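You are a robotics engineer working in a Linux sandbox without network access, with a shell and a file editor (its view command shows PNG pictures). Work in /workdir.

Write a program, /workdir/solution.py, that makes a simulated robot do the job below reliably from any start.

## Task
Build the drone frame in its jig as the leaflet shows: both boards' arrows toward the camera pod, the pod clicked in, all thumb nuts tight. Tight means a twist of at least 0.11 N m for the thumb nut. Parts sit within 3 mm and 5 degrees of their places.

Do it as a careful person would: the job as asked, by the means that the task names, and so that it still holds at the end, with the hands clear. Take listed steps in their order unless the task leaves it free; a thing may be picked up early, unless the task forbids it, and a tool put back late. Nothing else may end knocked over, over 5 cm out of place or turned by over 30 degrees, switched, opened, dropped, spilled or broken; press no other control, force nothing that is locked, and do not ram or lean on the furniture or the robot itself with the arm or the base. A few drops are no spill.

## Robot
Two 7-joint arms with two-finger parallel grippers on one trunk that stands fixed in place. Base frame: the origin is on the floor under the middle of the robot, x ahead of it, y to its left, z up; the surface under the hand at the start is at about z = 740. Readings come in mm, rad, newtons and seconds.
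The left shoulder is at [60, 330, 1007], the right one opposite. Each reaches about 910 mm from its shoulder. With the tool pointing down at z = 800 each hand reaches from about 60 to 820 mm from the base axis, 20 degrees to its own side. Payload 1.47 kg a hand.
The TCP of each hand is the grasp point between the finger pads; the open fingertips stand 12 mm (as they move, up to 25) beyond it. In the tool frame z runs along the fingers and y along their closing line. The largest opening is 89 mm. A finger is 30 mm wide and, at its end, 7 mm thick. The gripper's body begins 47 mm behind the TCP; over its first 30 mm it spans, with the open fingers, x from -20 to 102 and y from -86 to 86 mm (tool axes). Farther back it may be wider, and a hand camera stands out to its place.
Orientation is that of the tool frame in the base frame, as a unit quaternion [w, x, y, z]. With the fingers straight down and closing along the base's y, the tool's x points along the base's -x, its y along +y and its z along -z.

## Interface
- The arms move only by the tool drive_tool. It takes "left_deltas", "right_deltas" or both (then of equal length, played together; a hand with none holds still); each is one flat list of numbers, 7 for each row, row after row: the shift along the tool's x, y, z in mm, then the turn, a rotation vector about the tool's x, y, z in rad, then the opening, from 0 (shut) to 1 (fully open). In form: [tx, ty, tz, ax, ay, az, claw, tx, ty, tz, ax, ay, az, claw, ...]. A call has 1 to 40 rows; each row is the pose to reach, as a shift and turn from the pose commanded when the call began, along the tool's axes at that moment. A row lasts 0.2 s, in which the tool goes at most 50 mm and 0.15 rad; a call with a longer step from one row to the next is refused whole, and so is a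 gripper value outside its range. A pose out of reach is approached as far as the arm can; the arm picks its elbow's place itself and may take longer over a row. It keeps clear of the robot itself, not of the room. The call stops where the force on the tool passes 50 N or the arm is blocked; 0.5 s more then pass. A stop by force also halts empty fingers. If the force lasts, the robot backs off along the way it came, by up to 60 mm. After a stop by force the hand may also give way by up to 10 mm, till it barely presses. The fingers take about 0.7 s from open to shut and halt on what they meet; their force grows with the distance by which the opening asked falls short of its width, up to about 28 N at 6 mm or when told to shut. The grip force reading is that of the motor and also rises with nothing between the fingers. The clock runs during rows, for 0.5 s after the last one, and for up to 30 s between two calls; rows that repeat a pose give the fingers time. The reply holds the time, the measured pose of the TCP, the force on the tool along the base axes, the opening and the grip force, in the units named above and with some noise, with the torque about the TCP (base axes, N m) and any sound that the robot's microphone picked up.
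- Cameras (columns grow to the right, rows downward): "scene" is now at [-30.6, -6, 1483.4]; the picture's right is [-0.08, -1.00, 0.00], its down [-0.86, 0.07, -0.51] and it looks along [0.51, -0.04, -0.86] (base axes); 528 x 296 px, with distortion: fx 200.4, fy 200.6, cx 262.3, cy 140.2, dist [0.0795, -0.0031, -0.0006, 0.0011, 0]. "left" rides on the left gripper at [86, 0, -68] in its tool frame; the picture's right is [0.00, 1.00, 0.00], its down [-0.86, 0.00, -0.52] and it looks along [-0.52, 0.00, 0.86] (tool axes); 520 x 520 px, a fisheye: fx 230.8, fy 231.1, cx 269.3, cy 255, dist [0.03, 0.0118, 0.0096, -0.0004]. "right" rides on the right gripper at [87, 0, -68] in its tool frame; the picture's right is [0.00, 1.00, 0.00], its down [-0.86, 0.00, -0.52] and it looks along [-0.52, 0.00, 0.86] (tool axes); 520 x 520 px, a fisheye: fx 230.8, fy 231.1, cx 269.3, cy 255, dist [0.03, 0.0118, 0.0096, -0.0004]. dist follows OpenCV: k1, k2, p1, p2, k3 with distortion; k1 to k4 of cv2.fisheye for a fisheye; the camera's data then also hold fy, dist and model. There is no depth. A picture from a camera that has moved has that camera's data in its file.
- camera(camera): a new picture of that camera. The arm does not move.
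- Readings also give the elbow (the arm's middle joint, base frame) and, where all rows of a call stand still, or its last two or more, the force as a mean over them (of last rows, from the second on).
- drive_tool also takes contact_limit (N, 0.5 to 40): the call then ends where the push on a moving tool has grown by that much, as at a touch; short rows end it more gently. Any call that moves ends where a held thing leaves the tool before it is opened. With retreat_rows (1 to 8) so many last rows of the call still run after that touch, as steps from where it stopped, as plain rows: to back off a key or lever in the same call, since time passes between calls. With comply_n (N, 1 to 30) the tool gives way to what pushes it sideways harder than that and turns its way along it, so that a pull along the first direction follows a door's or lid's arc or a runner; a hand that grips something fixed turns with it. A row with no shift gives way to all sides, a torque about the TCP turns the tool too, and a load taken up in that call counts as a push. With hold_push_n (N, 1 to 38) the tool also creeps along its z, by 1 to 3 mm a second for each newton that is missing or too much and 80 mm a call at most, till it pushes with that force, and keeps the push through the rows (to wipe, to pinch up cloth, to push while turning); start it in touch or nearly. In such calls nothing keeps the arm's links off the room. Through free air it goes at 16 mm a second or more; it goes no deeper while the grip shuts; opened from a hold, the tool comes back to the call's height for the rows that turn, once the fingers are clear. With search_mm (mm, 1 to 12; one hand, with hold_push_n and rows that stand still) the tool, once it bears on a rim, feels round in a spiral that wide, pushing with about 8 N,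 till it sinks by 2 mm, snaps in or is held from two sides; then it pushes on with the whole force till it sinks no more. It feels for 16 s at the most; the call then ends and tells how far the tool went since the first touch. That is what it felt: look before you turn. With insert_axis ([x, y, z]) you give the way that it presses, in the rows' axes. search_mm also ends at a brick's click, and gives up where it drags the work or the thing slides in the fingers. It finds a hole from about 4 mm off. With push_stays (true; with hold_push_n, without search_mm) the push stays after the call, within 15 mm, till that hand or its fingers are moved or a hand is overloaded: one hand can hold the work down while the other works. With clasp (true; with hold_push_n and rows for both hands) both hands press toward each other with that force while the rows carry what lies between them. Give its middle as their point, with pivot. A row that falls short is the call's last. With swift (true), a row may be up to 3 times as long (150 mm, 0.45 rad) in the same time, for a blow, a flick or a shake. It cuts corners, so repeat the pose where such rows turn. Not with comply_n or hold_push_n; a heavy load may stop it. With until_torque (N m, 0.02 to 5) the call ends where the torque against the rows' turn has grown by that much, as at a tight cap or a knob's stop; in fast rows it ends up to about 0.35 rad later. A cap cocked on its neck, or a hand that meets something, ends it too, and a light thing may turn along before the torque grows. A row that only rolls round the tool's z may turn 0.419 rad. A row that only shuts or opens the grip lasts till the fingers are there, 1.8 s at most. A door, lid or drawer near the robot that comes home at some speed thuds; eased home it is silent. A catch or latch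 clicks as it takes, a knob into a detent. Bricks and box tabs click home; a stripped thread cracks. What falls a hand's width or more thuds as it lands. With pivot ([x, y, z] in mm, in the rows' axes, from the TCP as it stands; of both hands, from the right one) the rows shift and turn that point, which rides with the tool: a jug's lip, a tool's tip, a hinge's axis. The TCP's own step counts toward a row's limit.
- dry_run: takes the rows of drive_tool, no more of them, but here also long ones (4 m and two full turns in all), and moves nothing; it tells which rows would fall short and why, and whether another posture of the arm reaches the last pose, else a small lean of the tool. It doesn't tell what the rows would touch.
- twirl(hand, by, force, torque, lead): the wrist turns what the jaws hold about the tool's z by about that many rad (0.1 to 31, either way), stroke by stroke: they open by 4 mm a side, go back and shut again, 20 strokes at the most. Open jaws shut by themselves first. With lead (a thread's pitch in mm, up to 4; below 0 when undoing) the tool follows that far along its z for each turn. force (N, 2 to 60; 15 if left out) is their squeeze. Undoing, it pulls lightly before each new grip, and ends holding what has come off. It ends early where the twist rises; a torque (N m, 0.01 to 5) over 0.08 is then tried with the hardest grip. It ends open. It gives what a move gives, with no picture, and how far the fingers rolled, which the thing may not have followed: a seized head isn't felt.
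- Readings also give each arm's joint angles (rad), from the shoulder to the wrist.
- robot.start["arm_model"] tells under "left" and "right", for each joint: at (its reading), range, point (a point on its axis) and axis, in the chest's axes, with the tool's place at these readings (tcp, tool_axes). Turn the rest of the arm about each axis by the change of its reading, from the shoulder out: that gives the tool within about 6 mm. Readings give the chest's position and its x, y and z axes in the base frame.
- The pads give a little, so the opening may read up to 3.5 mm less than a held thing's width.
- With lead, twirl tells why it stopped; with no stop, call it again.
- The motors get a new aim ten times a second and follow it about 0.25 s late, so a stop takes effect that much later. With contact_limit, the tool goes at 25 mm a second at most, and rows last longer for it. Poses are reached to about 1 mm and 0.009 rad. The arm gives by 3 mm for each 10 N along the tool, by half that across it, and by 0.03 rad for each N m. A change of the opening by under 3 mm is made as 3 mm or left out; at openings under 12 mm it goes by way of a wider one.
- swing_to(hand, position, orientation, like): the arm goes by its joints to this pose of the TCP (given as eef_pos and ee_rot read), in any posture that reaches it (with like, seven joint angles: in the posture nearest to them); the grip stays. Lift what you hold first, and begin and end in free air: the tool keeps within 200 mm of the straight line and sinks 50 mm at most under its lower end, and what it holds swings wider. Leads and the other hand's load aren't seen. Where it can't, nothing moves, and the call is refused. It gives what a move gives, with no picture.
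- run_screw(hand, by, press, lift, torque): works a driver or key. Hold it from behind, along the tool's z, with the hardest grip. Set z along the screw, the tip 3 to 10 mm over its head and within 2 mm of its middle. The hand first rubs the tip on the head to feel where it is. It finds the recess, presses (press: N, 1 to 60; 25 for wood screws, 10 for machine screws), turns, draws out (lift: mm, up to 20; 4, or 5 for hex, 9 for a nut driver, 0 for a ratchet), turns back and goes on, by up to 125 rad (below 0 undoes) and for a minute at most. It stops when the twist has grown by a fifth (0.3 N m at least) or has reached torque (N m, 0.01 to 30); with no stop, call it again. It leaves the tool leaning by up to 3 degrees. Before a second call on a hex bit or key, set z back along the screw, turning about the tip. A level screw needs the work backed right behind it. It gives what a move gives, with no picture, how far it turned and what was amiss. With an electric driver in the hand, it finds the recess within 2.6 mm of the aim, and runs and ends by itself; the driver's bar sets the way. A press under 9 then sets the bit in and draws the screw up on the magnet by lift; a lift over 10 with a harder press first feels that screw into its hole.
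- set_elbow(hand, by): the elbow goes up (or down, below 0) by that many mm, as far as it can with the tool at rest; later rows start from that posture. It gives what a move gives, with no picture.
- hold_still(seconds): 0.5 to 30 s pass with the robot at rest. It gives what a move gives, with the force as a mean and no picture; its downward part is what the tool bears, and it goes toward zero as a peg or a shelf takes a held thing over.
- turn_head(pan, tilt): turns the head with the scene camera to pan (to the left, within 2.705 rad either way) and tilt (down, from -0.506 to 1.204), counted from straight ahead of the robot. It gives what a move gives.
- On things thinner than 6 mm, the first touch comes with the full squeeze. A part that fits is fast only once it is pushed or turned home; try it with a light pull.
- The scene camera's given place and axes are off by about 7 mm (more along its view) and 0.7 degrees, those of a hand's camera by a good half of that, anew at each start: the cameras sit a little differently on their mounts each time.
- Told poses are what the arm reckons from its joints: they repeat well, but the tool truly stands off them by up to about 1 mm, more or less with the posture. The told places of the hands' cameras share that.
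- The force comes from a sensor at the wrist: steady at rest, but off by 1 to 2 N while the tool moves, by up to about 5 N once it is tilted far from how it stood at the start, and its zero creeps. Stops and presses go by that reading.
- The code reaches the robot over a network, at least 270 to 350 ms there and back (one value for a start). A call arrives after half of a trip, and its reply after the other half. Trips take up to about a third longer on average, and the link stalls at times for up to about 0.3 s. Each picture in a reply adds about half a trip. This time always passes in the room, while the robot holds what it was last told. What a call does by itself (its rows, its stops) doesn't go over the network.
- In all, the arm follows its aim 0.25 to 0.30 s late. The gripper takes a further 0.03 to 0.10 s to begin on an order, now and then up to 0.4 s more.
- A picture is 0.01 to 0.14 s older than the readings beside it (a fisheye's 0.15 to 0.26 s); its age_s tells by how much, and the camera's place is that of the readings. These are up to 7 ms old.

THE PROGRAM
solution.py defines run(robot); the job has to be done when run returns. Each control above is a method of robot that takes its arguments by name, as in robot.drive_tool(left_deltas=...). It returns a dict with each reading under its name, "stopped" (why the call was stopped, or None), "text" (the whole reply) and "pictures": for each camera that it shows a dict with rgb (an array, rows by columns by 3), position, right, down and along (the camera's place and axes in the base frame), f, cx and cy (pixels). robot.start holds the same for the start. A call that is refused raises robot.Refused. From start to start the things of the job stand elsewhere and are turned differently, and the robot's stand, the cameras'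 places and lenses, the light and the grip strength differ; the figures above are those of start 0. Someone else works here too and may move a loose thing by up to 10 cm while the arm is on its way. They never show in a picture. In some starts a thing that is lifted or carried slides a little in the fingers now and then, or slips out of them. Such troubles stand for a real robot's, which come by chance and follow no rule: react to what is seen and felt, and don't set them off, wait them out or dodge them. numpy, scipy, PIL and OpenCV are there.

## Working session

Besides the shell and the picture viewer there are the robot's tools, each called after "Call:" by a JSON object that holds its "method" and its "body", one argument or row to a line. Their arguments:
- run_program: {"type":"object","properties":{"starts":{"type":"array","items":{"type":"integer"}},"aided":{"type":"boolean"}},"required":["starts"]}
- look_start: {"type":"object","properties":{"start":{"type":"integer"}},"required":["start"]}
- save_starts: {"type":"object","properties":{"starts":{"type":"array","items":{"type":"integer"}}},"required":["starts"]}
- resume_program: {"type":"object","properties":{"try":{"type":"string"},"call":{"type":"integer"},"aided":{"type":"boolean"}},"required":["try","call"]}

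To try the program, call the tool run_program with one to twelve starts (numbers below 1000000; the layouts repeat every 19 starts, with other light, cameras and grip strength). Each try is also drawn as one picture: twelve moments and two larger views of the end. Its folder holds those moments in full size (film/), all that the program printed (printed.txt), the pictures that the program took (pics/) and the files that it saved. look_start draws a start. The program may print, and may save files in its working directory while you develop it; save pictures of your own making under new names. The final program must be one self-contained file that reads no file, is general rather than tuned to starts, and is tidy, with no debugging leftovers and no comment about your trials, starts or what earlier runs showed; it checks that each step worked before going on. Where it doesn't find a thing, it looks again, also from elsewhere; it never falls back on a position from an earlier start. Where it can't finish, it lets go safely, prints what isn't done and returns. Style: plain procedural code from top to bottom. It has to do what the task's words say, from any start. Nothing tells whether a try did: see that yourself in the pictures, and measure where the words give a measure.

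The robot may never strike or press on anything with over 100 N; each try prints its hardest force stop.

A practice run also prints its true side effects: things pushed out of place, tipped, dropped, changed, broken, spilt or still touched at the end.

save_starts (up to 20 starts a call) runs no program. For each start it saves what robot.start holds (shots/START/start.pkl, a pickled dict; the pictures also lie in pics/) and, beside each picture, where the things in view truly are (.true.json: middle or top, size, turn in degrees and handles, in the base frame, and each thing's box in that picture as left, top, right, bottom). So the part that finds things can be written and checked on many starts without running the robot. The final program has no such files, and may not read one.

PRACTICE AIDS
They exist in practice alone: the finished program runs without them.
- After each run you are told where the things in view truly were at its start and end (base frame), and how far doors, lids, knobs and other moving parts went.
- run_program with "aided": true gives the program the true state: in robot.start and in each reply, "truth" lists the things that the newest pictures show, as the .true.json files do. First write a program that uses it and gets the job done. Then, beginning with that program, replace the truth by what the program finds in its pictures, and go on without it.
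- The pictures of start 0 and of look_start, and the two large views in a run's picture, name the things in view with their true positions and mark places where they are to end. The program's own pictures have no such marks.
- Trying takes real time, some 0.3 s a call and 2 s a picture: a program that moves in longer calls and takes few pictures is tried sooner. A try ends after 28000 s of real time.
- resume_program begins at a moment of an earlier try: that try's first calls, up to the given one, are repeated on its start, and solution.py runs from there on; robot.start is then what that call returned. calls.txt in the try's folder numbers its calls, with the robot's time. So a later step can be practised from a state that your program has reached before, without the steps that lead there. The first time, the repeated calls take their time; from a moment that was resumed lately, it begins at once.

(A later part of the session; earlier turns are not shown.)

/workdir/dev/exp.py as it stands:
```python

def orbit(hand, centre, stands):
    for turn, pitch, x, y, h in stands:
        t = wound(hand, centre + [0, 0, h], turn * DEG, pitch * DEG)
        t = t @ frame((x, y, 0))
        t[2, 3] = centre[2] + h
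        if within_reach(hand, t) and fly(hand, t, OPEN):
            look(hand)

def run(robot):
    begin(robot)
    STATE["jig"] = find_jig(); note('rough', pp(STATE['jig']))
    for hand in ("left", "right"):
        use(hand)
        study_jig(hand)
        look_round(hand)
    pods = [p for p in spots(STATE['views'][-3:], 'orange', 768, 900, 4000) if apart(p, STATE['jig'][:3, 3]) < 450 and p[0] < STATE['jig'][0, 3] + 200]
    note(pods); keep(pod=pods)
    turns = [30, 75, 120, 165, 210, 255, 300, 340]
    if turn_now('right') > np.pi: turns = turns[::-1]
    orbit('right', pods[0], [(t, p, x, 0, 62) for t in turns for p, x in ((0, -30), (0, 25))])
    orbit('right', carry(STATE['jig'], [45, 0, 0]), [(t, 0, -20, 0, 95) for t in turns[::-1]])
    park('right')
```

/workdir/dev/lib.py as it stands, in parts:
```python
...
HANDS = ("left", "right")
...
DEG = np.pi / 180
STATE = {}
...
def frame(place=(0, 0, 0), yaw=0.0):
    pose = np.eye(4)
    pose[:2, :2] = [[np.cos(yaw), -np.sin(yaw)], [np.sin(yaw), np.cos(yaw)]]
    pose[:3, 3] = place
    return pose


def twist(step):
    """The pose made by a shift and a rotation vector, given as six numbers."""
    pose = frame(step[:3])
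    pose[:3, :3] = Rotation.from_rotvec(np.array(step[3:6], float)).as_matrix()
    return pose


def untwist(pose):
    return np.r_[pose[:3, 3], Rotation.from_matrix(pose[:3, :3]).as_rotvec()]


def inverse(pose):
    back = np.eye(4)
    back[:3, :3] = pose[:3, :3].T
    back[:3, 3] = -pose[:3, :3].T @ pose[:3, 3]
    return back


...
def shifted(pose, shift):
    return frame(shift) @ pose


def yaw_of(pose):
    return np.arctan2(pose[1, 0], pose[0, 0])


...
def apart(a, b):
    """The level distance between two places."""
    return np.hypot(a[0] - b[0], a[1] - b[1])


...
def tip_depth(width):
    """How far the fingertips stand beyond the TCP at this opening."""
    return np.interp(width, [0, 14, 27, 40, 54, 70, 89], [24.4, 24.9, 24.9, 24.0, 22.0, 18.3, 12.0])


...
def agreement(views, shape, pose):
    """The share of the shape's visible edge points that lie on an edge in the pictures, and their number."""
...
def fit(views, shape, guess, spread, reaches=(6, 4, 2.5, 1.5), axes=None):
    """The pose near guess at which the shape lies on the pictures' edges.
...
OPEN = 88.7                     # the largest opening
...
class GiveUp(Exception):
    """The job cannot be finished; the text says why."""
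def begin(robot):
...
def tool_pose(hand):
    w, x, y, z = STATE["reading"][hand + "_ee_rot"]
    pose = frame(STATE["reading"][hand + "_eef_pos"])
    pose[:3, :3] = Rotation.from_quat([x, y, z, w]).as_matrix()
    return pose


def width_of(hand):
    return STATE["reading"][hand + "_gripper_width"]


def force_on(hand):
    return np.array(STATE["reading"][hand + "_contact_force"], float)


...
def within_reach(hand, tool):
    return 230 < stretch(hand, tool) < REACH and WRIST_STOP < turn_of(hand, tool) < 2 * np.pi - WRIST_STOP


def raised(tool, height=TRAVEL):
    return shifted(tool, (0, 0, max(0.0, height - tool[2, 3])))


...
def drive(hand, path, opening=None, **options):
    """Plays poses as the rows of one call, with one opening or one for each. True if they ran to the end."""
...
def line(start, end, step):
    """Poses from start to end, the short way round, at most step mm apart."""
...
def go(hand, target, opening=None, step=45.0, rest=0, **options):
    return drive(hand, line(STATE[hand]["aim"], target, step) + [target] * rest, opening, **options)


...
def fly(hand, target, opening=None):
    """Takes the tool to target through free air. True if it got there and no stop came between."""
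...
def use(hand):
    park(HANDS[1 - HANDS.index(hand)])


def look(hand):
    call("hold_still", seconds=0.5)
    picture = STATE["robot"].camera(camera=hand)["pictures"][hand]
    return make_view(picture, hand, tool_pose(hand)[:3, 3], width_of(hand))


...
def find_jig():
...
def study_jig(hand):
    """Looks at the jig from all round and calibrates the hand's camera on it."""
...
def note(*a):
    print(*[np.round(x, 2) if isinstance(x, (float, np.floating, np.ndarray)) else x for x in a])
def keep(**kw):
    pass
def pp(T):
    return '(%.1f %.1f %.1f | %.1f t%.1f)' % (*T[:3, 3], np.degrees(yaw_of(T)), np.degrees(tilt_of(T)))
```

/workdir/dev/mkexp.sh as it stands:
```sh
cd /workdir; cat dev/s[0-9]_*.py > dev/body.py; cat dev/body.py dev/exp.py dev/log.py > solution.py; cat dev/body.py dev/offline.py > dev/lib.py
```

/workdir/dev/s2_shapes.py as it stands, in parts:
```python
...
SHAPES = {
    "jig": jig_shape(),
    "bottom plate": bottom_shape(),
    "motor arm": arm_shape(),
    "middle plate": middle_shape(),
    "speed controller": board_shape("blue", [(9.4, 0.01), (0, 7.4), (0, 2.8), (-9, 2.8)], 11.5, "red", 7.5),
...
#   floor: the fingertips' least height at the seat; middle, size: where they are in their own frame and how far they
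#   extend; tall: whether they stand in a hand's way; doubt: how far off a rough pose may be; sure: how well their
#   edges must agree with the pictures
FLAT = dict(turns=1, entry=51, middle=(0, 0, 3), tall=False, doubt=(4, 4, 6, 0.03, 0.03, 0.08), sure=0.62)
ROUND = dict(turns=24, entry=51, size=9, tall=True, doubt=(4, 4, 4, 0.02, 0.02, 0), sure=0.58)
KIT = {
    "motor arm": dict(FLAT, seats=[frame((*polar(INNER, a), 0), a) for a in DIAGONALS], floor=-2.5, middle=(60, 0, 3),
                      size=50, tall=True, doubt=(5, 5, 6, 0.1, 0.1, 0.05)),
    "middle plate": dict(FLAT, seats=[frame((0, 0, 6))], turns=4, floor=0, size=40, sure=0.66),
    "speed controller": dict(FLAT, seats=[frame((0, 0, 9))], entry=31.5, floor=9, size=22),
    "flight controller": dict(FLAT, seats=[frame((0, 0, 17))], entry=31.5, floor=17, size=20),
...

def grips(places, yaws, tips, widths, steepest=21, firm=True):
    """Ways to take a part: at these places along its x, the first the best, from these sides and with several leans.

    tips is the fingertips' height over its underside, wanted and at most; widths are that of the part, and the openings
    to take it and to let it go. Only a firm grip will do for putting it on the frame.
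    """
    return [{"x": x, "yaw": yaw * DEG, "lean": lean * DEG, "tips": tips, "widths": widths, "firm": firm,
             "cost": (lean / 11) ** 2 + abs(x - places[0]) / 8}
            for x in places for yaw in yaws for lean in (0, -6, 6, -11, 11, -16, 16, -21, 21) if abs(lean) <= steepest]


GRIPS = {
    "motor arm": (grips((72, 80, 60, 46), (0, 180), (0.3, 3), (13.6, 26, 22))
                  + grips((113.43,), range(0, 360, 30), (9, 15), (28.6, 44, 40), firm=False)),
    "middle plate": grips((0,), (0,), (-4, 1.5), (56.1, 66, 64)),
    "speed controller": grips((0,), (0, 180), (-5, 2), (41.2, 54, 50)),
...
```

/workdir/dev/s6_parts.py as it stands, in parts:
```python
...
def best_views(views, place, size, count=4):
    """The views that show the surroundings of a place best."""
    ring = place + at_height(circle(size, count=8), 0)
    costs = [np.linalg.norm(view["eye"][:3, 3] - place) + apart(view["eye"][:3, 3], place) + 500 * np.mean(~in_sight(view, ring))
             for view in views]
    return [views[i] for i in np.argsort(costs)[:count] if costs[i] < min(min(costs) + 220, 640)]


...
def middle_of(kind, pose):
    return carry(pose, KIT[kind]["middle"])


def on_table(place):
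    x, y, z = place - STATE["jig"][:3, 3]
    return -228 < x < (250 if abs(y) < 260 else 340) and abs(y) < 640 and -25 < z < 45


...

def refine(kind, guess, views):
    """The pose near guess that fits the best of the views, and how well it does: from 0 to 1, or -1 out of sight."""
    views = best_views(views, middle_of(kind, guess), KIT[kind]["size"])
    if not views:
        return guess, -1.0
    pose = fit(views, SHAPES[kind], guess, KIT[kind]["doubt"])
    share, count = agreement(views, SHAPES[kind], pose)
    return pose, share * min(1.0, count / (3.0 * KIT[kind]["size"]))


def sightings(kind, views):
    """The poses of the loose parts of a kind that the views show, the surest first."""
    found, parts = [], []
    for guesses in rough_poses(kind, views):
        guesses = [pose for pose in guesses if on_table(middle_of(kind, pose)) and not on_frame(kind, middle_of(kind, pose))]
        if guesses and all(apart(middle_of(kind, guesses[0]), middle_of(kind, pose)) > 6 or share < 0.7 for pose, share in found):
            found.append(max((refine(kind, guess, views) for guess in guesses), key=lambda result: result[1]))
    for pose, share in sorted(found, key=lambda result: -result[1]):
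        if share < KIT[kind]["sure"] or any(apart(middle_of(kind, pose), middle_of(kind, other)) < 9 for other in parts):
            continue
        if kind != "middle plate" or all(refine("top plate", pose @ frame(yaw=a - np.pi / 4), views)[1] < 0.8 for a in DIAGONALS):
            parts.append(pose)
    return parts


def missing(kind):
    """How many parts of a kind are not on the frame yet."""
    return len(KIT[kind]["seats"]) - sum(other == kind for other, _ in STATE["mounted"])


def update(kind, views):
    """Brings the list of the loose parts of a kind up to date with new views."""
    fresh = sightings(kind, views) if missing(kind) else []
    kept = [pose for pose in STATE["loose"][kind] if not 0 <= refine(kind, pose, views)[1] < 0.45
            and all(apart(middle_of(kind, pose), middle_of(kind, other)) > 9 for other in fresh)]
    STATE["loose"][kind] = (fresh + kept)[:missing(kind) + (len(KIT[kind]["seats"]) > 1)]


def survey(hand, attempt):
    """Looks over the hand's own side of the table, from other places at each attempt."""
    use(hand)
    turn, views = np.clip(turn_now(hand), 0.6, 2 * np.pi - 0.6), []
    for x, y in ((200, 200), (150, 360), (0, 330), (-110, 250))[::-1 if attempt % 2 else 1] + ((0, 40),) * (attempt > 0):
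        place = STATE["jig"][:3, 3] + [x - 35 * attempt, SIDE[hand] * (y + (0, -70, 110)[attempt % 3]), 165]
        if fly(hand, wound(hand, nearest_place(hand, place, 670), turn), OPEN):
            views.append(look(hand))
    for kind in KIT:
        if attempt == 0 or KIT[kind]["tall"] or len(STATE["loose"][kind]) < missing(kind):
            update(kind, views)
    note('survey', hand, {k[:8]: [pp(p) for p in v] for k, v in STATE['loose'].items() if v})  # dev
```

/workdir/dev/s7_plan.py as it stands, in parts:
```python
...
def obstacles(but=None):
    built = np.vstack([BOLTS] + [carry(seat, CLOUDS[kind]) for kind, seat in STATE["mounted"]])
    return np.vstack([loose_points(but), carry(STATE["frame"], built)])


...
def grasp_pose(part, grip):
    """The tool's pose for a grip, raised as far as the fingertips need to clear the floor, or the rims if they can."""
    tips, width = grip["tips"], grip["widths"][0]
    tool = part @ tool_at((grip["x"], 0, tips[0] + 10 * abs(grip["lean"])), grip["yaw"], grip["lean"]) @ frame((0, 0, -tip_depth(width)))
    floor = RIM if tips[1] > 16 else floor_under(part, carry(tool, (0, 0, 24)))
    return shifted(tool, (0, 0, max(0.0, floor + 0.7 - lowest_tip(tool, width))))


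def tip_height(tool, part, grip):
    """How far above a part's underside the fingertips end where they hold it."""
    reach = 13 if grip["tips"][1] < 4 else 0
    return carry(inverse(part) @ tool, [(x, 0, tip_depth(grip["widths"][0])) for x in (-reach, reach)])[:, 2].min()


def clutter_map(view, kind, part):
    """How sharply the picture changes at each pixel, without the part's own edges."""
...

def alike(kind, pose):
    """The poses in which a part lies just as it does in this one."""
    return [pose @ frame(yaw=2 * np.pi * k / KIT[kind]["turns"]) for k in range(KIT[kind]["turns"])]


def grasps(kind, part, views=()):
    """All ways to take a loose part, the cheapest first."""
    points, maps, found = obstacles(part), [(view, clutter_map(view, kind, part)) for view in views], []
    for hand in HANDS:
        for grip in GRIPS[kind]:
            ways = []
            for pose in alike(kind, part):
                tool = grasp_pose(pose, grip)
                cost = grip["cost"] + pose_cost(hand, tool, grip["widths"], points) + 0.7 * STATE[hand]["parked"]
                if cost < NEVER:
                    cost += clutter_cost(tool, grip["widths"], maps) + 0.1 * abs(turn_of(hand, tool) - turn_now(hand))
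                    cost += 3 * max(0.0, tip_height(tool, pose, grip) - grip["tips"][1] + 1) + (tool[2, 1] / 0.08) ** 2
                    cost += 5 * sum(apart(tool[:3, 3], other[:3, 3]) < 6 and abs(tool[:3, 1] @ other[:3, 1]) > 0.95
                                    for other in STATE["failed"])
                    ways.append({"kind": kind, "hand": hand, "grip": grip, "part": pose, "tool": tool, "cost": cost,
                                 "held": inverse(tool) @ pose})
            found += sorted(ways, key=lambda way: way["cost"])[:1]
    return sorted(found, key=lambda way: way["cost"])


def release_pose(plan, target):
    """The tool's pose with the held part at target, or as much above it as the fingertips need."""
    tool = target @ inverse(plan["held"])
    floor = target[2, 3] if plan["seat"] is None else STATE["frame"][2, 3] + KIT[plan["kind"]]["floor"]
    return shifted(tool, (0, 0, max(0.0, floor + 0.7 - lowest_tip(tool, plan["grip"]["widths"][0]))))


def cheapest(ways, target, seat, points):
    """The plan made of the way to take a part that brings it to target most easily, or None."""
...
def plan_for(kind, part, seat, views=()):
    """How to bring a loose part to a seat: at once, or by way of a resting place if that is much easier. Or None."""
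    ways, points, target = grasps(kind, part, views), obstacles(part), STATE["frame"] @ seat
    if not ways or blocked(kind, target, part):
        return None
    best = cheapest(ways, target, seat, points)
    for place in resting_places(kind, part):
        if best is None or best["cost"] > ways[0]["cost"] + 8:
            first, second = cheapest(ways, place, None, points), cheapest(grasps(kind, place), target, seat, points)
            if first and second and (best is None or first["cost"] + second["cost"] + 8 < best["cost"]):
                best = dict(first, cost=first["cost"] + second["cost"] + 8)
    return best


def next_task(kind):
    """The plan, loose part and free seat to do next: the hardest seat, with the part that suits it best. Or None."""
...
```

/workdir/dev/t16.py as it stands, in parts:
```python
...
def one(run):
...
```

View /workdir/shots/5/pics/000_left.png

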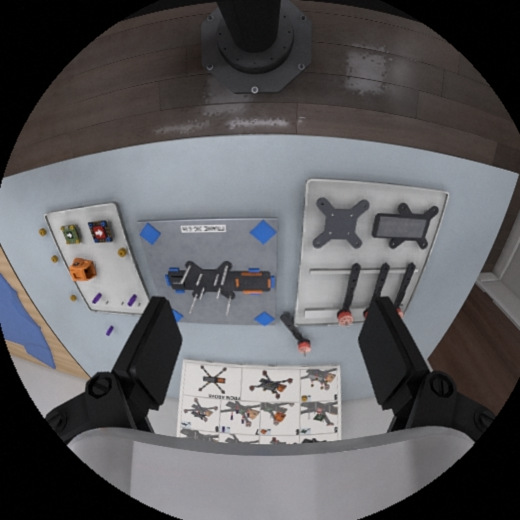

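```bash
cd /workdir/dev; python3 - <<'EOF'
import re
s=open('s2_shapes.py').read()
s=s.replace('''def grips(places, yaws, tips, widths, steepest=21, firm=True):''','''def grips(places, yaws, tips, widths, steepest=32, firm=True):''')
s=s.replace("for lean in (0, -6, 6, -11, 11, -16, 16, -21, 21) if","for lean in (0, -6, 6, -11, 11, -16, 16, -21, 21, -26, -32) if")
s=s.replace('''    "motor arm": (grips((72, 80, 60, 46), (0, 180), (0.3, 3), (13.6, 26, 22))
''','''    "motor arm": (grips((72, 80, 60, 46), (0, 180), (0.3, 3), (13.6, 26, 22))
                  + grips((30, 14), (0, 180), (0.3, 3), (15.0, 27, 23), firm=False)
''')
open('s2_shapes.py','w').write(s)

s=open('s6_parts.py').read()
old=s[s.index('def refine('):s.index('def sightings(')]
new='''def refine(kind, guess, views):
    """The pose near guess that fits the best of the views, and how well it does: from 0 to 1, or -1 out of sight."""
    views = best_views(views, middle_of(kind, guess), KIT[kind]["size"])
    if not views:
        return guess, -1.0
    pose = fit(views, SHAPES[kind], guess, KIT[kind]["doubt"])
    share, count = agreement(views, SHAPES[kind], pose)
    return pose, share * min(1.0, count / (3.0 * KIT[kind]["size"]))


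def levelled(kind, pose, views):
    """The pose fitted anew without those tilts that are too slight to be told from level."""
    axes = frame(middle_of(kind, pose), yaw_of(pose))
    lean = untwist(inverse(axes) @ pose)[3:5]
    tilted = np.abs(lean) > np.array(KIT[kind]["slight"]) * DEG
    guess = axes @ twist(np.r_[0, 0, 0, lean * tilted, 0]) @ frame(np.negative(KIT[kind]["middle"]))
    doubt = KIT[kind]["doubt"] * np.r_[1, 1, 1, tilted, 1]
    return fit(best_views(views, axes[:3, 3], KIT[kind]["size"]), SHAPES[kind], guess, doubt, (2.5, 1.5))


'''
s=s.replace(old,new)
s=s.replace("            parts.append(pose)\n    return parts","            parts.append(levelled(kind, pose, views))\n    return parts")
old=s[s.index('def update('):s.index('def survey(')]
new='''def update(kind, views):
    """Brings the list of the loose parts of a kind up to date with new views; a single one only tells of changes."""
    fresh = sightings(kind, views) if missing(kind) else []
    kept = []
    for pose in STATE["loose"][kind]:
        gaps = [apart(middle_of(kind, pose), middle_of(kind, other)) for other in fresh] + [np.inf]
        nearest = int(np.argmin(gaps))
        if gaps[nearest] < 9:
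            if len(views) == 1 and gaps[nearest] < 4 and min(np.abs(other - fresh[nearest])[:3, :3].max() for other in alike(kind, pose)) < 0.2:
                fresh[nearest] = pose
        elif not 0 <= refine(kind, pose, views)[1] < 0.45:
            kept.append(pose)
    STATE["loose"][kind] = (fresh + kept)[:missing(kind) + (len(KIT[kind]["seats"]) > 1)]


'''
s=s.replace(old,new)
s=s.replace('''def on_table(place):''','''def alike(kind, pose):
    """The poses in which a part lies just as it does in this one."""
    return [pose @ frame(yaw=2 * np.pi * k / KIT[kind]["turns"]) for k in range(KIT[kind]["turns"])]


def on_table(place):''')
open('s6_parts.py','w').write(s)

s=open('s7_plan.py').read()
old=s[s.index('def alike('):s.index('def grasps(')]
s=s.replace(old,'')
s=s.replace('''def grasps(kind, part, views=()):
    """All ways to take a loose part, the cheapest first."""
    points, maps, found = obstacles(part), [(view, clutter_map(view, kind, part)) for view in views], []
''','''def grasps(kind, part, points, views=()):
    """All ways to take a loose part that lies among these points, the cheapest first."""
    maps, found = [(view, clutter_map(view, kind, part)) for view in views], []
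''')
s=s.replace('''    ways, points, target = grasps(kind, part, views), obstacles(part), STATE["frame"] @ seat
''','''    points, target = obstacles(part), STATE["frame"] @ seat
    ways = grasps(kind, part, points, views)
''')
s=s.replace("cheapest(grasps(kind, place), target, seat, points)","cheapest(grasps(kind, place, points), target, seat, points)")
open('s7_plan.py','w').write(s)

s=open('s2_shapes.py').read()
s=s.replace("doubt=(4, 4, 6, 0.03, 0.03, 0.08), sure=0.62)","doubt=(4, 4, 6, 0.03, 0.03, 0.08), slight=(3, 3), sure=0.62)")
s=s.replace("doubt=(4, 4, 4, 0.02, 0.02, 0), sure=0.58)","doubt=(4, 4, 4, 0.02, 0.02, 0), slight=(5, 5), sure=0.58)")
s=s.replace("size=50, tall=True, doubt=(5, 5, 6, 0.1, 0.1, 0.05))","size=50, tall=True, doubt=(5, 5, 6, 0.1, 0.1, 0.05), slight=(9, 2))")
s=s.replace('''doubt: how far off a rough pose may be; sure: how well their
#   edges must agree with the pictures''','''doubt: how far off a rough pose may be; slight: the roll and
#   pitch in degrees that pass for level; sure: how well their edges must agree with the pictures''')
open('s2_shapes.py','w').write(s)
EOF
cat > s8_work.py <<'EOF'


# ---------------------------------------------------------------- taking a part and putting it on

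HOVER = 36.0                    # how far over a grasp the hand looks at the part once more


def viewpoint(hand, tool, attempt):
    """A pose at the travelling height that shows what lies under the tool's pose, another for each attempt."""
    shifts = [(-60, 0, 0), (-30, 50, 0), (-30, -50, 0), (0, 45, 0), (0, -45, 0), (50, 0, 0), (0, 0, 0)]
    poses = [raised(tool @ frame(shift)) for shift in shifts[attempt % 3:] + shifts]
    return next((pose for pose in poses if within_reach(hand, pose)), raised(tool))


def rise(hand, opening=None):
    """Lifts the hand to the travelling height, slowly at first. True if nothing stopped it."""
    start = STATE[hand]["aim"]
    clear = shifted(start, (0, 0, 16))
    return drive(hand, line(start, clear, 8) + line(clear, raised(clear), 25), opening)


def touch_down(hand, goal, force, step=5.0):
    """Lowers the hand to goal or onto what is in the way. Returns how far short it ends."""
    go(hand, goal, step=step, rest=1, contact_limit=force)
    return tool_pose(hand)[2, 3] - goal[2, 3]


def holds(plan):
    return abs(width_of(plan["hand"]) - plan["grip"]["widths"][0]) < 3.0


def forget(kind, part):
    STATE["loose"][kind] = [pose for pose in STATE["loose"][kind] if pose is not part]


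def approach(plan, part, seat, attempt):
    """Looks at a part from above and plans anew by what is there now: the plan, the part and the view, or None."""
    kind = plan["kind"]
    for _ in range(2):
        hand = plan["hand"]
        use(hand)
        fly(hand, viewpoint(hand, plan["tool"], attempt), OPEN)
        view = look(hand)
        for other in KIT:
            if other == kind or KIT[other]["tall"]:
                update(other, [view])
        if not any(pose is part for pose in STATE["loose"][kind]):
            note('changed', kind, pp(part), '->', [pp(p) for p in STATE["loose"][kind]])  # dev
            return None
        plan = plan_for(kind, part, seat, [view])
        if plan is None or plan["hand"] == hand:
            break
    return plan and dict(plan, view=view)


def take(plan, part):
    """Grasps the part as planned and lifts it. True if the hand holds it."""
    kind, hand, grip = plan["kind"], plan["hand"], plan["grip"]
    width, opening, _ = grip["widths"]
    note('take', kind, hand, pp(plan['part']), 'x', grip['x'], 'yaw', round(grip['yaw'] / DEG), 'lean', round(grip['lean'] / DEG), 'cost', plan['cost'], 'rest' * (plan['seat'] is None))  # dev
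    if not fly(hand, shifted(plan["tool"], (0, 0, HOVER)), opening):
        STATE["failed"].append(plan["tool"])
        note('  no hover')  # dev
        return False
    views = [plan["view"], look(hand)]
    pose = levelled(kind, refine(kind, plan["part"], views)[0], views)
    share, count = agreement(views[1:], SHAPES[kind], pose)
    note('  seen', pp(pose), share, count, agreement(views[:1], SHAPES[kind], pose)[0])  # dev
    keep(what='seen', kind=kind, pose=pose, plan={k: v for k, v in plan.items() if k != 'view'})  # dev
    if share < KIT[kind]["sure"] - 0.1 or apart(middle_of(kind, pose), middle_of(kind, part)) > 8:
        return False
    tool = grasp_pose(pose, grip)
    go(hand, shifted(tool, (0, 0, HOVER - 6)), step=10)
    if touch_down(hand, tool, 6) > 1.2 or STATE["reading"]["stopped"]:
        tool = shifted(STATE[hand]["aim"], (0, 0, 0.8 + max(0.0, tip_depth(width) - tip_depth(opening))))
        note('  touched, tips', tip_height(tool, pose, grip))  # dev
        if tip_height(tool, pose, grip) > grip["tips"][1]:
            STATE["failed"].append(tool)
            return False
        go(hand, tool)
    go(hand, tool, 0.0)
    note('  shut', width_of(hand), force_on(hand), 'tips', tip_height(tool_pose(hand), pose, grip))  # dev
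    if not holds(plan):
        STATE["failed"].append(tool)
        go(hand, tool, opening)
        return False
    centred = tool @ frame((inverse(tool) @ tool_pose(hand))[:3, 3] * [1, 0, 1])
    plan["held"] = inverse(centred) @ pose
    forget(kind, part)
    STATE["held"] = plan
    return rise(hand) and holds(plan)


def find_held(plan, view):
    """Finds how the part lies in the fingers, where it may have slid or swung. True if the picture shows it."""
    shape, tips = SHAPES[plan["kind"]], view["tool"] @ frame((0, 0, 20))
    spread = np.array([0.7, 0.4, 2.5, 0.05 if plan["kind"] == "motor arm" else 0.005, 0.03, 0.01 * (KIT[plan["kind"]]["turns"] < 24)])

    def tried(slide, swing):
        guess = tips @ twist([0, 0, slide, 0, swing * DEG, 0]) @ inverse(tips) @ view["tool"] @ plan["held"]
        pose = fit([view], shape, guess, spread, (4, 2.5, 1.5), tips)
        share, count = agreement([view], shape, pose)
        return pose, share * min(1.0, count / 20)

    pose, share = tried(0, 0)
    if share < KIT[plan["kind"]]["sure"]:
        pose, share = max((tried(slide, swing) for slide in (0, 4, 8, 12) for swing in (0, -6, 6, -13, 13, -22, 22, -33, 33)),
                          key=lambda result: result[1])
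    note('  in hand', untwist(inverse(tips) @ pose @ inverse(plan['held']) @ frame((0, 0, 20))) * [1, 1, 1, 57.3, 57.3, 57.3], share, 'g', STATE['reading'][plan['hand'] + '_grip_force'])  # dev
    if share > 0.45:
        plan["held"] = inverse(view["tool"]) @ pose
    return share > 0.45


def find_frame(view):
    """Finds the bottom plate, which has some play in the jig."""
    jig = fit([view], SHAPES["jig"], STATE["jig"], (1.5, 1.5, 0.3, 0, 0, 0.003), (4, 2.5, 1.5))
    guess = jig @ inverse(STATE["jig"]) @ STATE["frame"]
    STATE["frame"] = fit([view], SHAPES["bottom plate"], guess, (0.7, 0.7, 0, 0, 0, 0.008), (2.5, 1.5))
    STATE["jig"] = jig
    note('  frame', pp(jig), untwist(inverse(jig) @ STATE['frame'])[[0, 1, 5]] * [1, 1, 57.3], agreement([view], SHAPES['jig'], jig), agreement([view], SHAPES['bottom plate'], STATE['frame']))  # dev


def goal_of(plan):
    return release_pose(plan, STATE["frame"] @ plan["target"])


def above_entry(plan):
    """The tool's pose with the held part just clear of what it is to be lowered onto."""
    target = STATE["frame"] @ plan["target"]
    gap = 14.0 if plan["seat"] is None else KIT[plan["kind"]]["entry"] - plan["seat"][2, 3]
    return shifted(target @ inverse(plan["held"]), (0, 0, gap + 6))


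def let_go(plan):
    hand = plan["hand"]
    go(hand, STATE[hand]["aim"], plan["grip"]["widths"][2])
    STATE["held"] = None
    rise(hand)


def press_down(hand, force, **options):
    down = STATE[hand]["aim"][2, :3] * -1
    drive(hand, [STATE[hand]["aim"]] * 4, hold_push_n=force, insert_axis=down.tolist(), **options)


def put(plan):
    """Brings the held part to its target. True if it came down all the way."""
    kind, hand = plan["kind"], plan["hand"]
    if not fly(hand, raised(goal_of(plan))) or not holds(plan):
        return False
    view = look(hand)
    find_frame(view)
    if not find_held(plan, view) or not fly(hand, above_entry(plan)) or not holds(plan):
        return False
    if not find_held(plan, look(hand)):
        return False
    keep(what='put', plan={k: v for k, v in plan.items() if k != 'view'}, frame=STATE['frame'], jig=STATE['jig'])  # dev
    STATE["heard"] = ""
    go(hand, above_entry(plan), step=3)
    goal = goal_of(plan)
    if kind == "camera pod" and plan["seat"] is not None:
        short = touch_down(hand, shifted(goal, (0, 0, -5)), 25, 3)
        note('  pod', short, force_on(hand), STATE['heard'])  # dev
        if "snap" not in STATE["heard"]:
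            press_down(hand, 25, search_mm=3)
            note('  pod search', tool_pose(hand)[:3, 3] - goal[:3, 3], force_on(hand), STATE['heard'], STATE['reading']['stopped'])  # dev
        return "snap" in STATE["heard"]
    short = touch_down(hand, goal, 10, 4)
    note('  down', tool_pose(hand)[:3, 3] - goal[:3, 3], force_on(hand), 'T' * bool(STATE['reading']['stopped']))  # dev
    if short > 2.5 and plan["seat"] is not None and holds(plan):
        press_down(hand, 8, search_mm=3)
        short = tool_pose(hand)[2, 3] - goal[2, 3]
        note('  search', tool_pose(hand)[:3, 3] - goal[:3, 3], force_on(hand), STATE['reading']['stopped'])  # dev
    return holds(plan) and (short < 2.5 or plan["seat"] is None)


def mount_one(kind, attempt):
    task = next_task(kind)
    if task is None:
        for hand in HANDS:
            survey(hand, 1 + attempt)
        return
    plan, part, seat = task
    plan = approach(plan, part, seat, attempt)
    if plan is None:
        return
    hand = plan["hand"]
    if take(plan, part) and put(plan):
        let_go(plan)
        target = STATE["frame"] @ plan["target"]
        if plan["seat"] is None:
            STATE["loose"][kind].append(target)
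        else:
            STATE["mounted"].append((kind, seat))
            view = look(hand)
            pose = fit([view], SHAPES[kind], target, (0.7, 0.7, 3, 0.01, 0.01, 0.04 * (KIT[kind]["turns"] < 24)))
            note('  seated', untwist(inverse(target) @ pose) * [1, 1, 1, 57.3, 57.3, 57.3], agreement([view], SHAPES[kind], pose))  # dev
    elif STATE["held"] and holds(plan):
        raise GiveUp("a %s would not go on" % kind)
    else:
        note('  lost' if STATE['held'] else '  not taken', STATE['reading']['stopped'])  # dev
        lost, STATE["held"] = STATE["held"], None
        rise(hand)
        if lost:
            fly(hand, viewpoint(hand, STATE[hand]["aim"], 0), OPEN)
            update(kind, [look(hand)])
EOF
cat > s9_run.py <<'EOF'


# ---------------------------------------------------------------- the job

def build():
    STATE["jig"] = find_jig()
    for hand in HANDS[::-1]:
        use(hand)
        study_jig(hand)
        survey(hand, 0)
    STATE["frame"] = STATE["jig"]
    for kind in KIT:
        attempt = 0
        while missing(kind):
            before = missing(kind)
            mount_one(kind, attempt)
            attempt = attempt + 1 if missing(kind) == before else 0
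            if attempt > 5:
                raise GiveUp("a %s could not be put on" % kind)


def run(robot):
    begin(robot)
    try:
        build()
    except GiveUp as reason:
        print("Not done:", reason)
    keep(what='end', state={k: v for k, v in STATE.items() if k not in ('robot', 'reading', 'held')})  # dev
EOF
: > exp.py; sh mkexp.sh; cd /workdir/dev; OMP_NUM_THREADS=1 OPENBLAS_NUM_THREADS=1 python3 t16.py
```

```text
L0 [4, 1, 1, 1, 1, 4, 1, 4] | L0 R0 L0 L2 | L3 | R/6:4 | L3 | R0 | L2 R2 R1 R1 | L0 | L0 L0 R0 R0 27s
L1 [4, 1, 1, 1, 1, 4, 1, 3] | R0 R/6:1 L0 L0 | L3 | R3 | R3 | R0 | R2 R2 R1 R1 | L0 | R0 R0 R0 19s
L2 [4, 1, 1, 1, 1, 4, 1, 4] | R0 L0 L0 L0 | L3 | R3 | R3 | R0 | R2 R2 R1 R1 | L0 | L0 R0 R0 R0 22s
L3 [4, 1, 1, 1, 1, 4, 1, 4] | L/6:1 L0 L0 L0 | L3 | R3 | R3 | R0 | R2 R2 R1 R1 | L0 | R0 R0 R0 R0 22s
L4 [4, 1, 1, 1, 1, 4, 1, 4] | L1 L0 L0 L0 | R3 | R3 | R3 | R0 | R2 R2 R1 R/6:1 | L0 | L0 L0 R0 L0 23s
L5 [4, 1, 1, 1, 1, 4, 1, 4] | L8*m L/16:6 L/6:2 L/21:9 | R3 | R3 | R3 | R0 | R2 R2 R/11:6 R/16:13 | L0 | R0 R0 R0 R0 19s
L6 [4, 1, 1, 1, 1, 4, 1, 3] | L0 L0 L0 L0 | L3 | R3 | R3 | R0 | R2 R2 R1 R/6:1 | L0 | L0 R0 R0 21s
L7 [4, 1, 1, 1, 1, 4, 1, 4] | L0 L0 L0 L0 | R3 | R/6:3 | L3 | R0 | R2 R2 R1 R1 | L0 | R0 L0 R0 R0 22s
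L8 [4, 1, 1, 1, 1, 4, 1, 4] | L0 L0 L0 L0 | L3 | R3 | L3 | R0 | R2 R2 R1 R1 | L0 | L0 R0 L0 L0 24s
L9 [4, 1, 1, 1, 1, 4, 1, 4] | L/6:1 L0 L0 L0 | L3 | R3 | R3 | R0 | R2 R2 R1 R1 | L0 | L0 R0 R0 R0 22s
L10 [4, 1, 1, 1, 1, 4, 1, 4] | L/6:1 L0 L/6:1 L/16:13*m | L3 | L3 | L/6:3 | L0 | R/16:5 R/6:3 R/11:4 R/11:4 | L0 | L0 L/6:1 L/6:2 R0 27s
L11 [4, 1, 1, 1, 1, 4, 1, 4] | L1 L/6:1 L0 L/11:10*m | R3 | R/6:4 | R3 | R0 | R2 R2 R1 R/11:3 | L0 | L0 R0 R0 R0 28s
L12 [4, 1, 1, 1, 1, 4, 1, 4] | L0 L0 L0 L0 | L3 | R3 | L3 | R0 | R2 R2 R1 R1 | L0 | R0 R0 R0 R0 21s
L13 [4, 1, 1, 1, 1, 4, 1, 4] | L0 L0 L0 L0 | L3 | R3 | L3 | R/11:2 | R/6:3 R2 R/6:1 R/11:9 | L0 | L0 L0 R0 L0 22s
L14 [4, 1, 1, 1, 1, 4, 1, 4] | L0 R0 L/6:1 L0 | R3 | R3 | R3 | R0 | R2 R2 R1 R/6:1 | L0 | L0 R0 R0 R12 23s
L15 [4, 1, 1, 1, 1, 4, 1, 4] | L/16:5 L/16:4 L0 L0 | L3 | R3 | R3 | R2 | R2 R2 R1 R/6:2 | L0 | R0 R0 R0 R0 20s
L16 [4, 1, 1, 1, 1, 4, 1, 4] | L2 L0 L0 L0 | R3 | R3 | R3 | R0 | R2 R2 R1 R1 | L0 | L0 L0 R0 R0 27s
L17 [4, 1, 1, 1, 1, 4, 1, 3] | L0 L0 L0 L/6:9*m | R3 | R3 | R3 | R0 | R2 R2 R1 R/6:2 | L0 | R0 R0 R0 29s
L18 [4, 1, 1, 1, 1, 4, 1, 4] | L/11:3 L1 L1 L/11:10*m | L3 | R3 | R3 | R/6:1 | R/6:2 R/6:3 R/6:2 R/16:9 | L0 | L/6:1 R0 R0 R0 27s
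```

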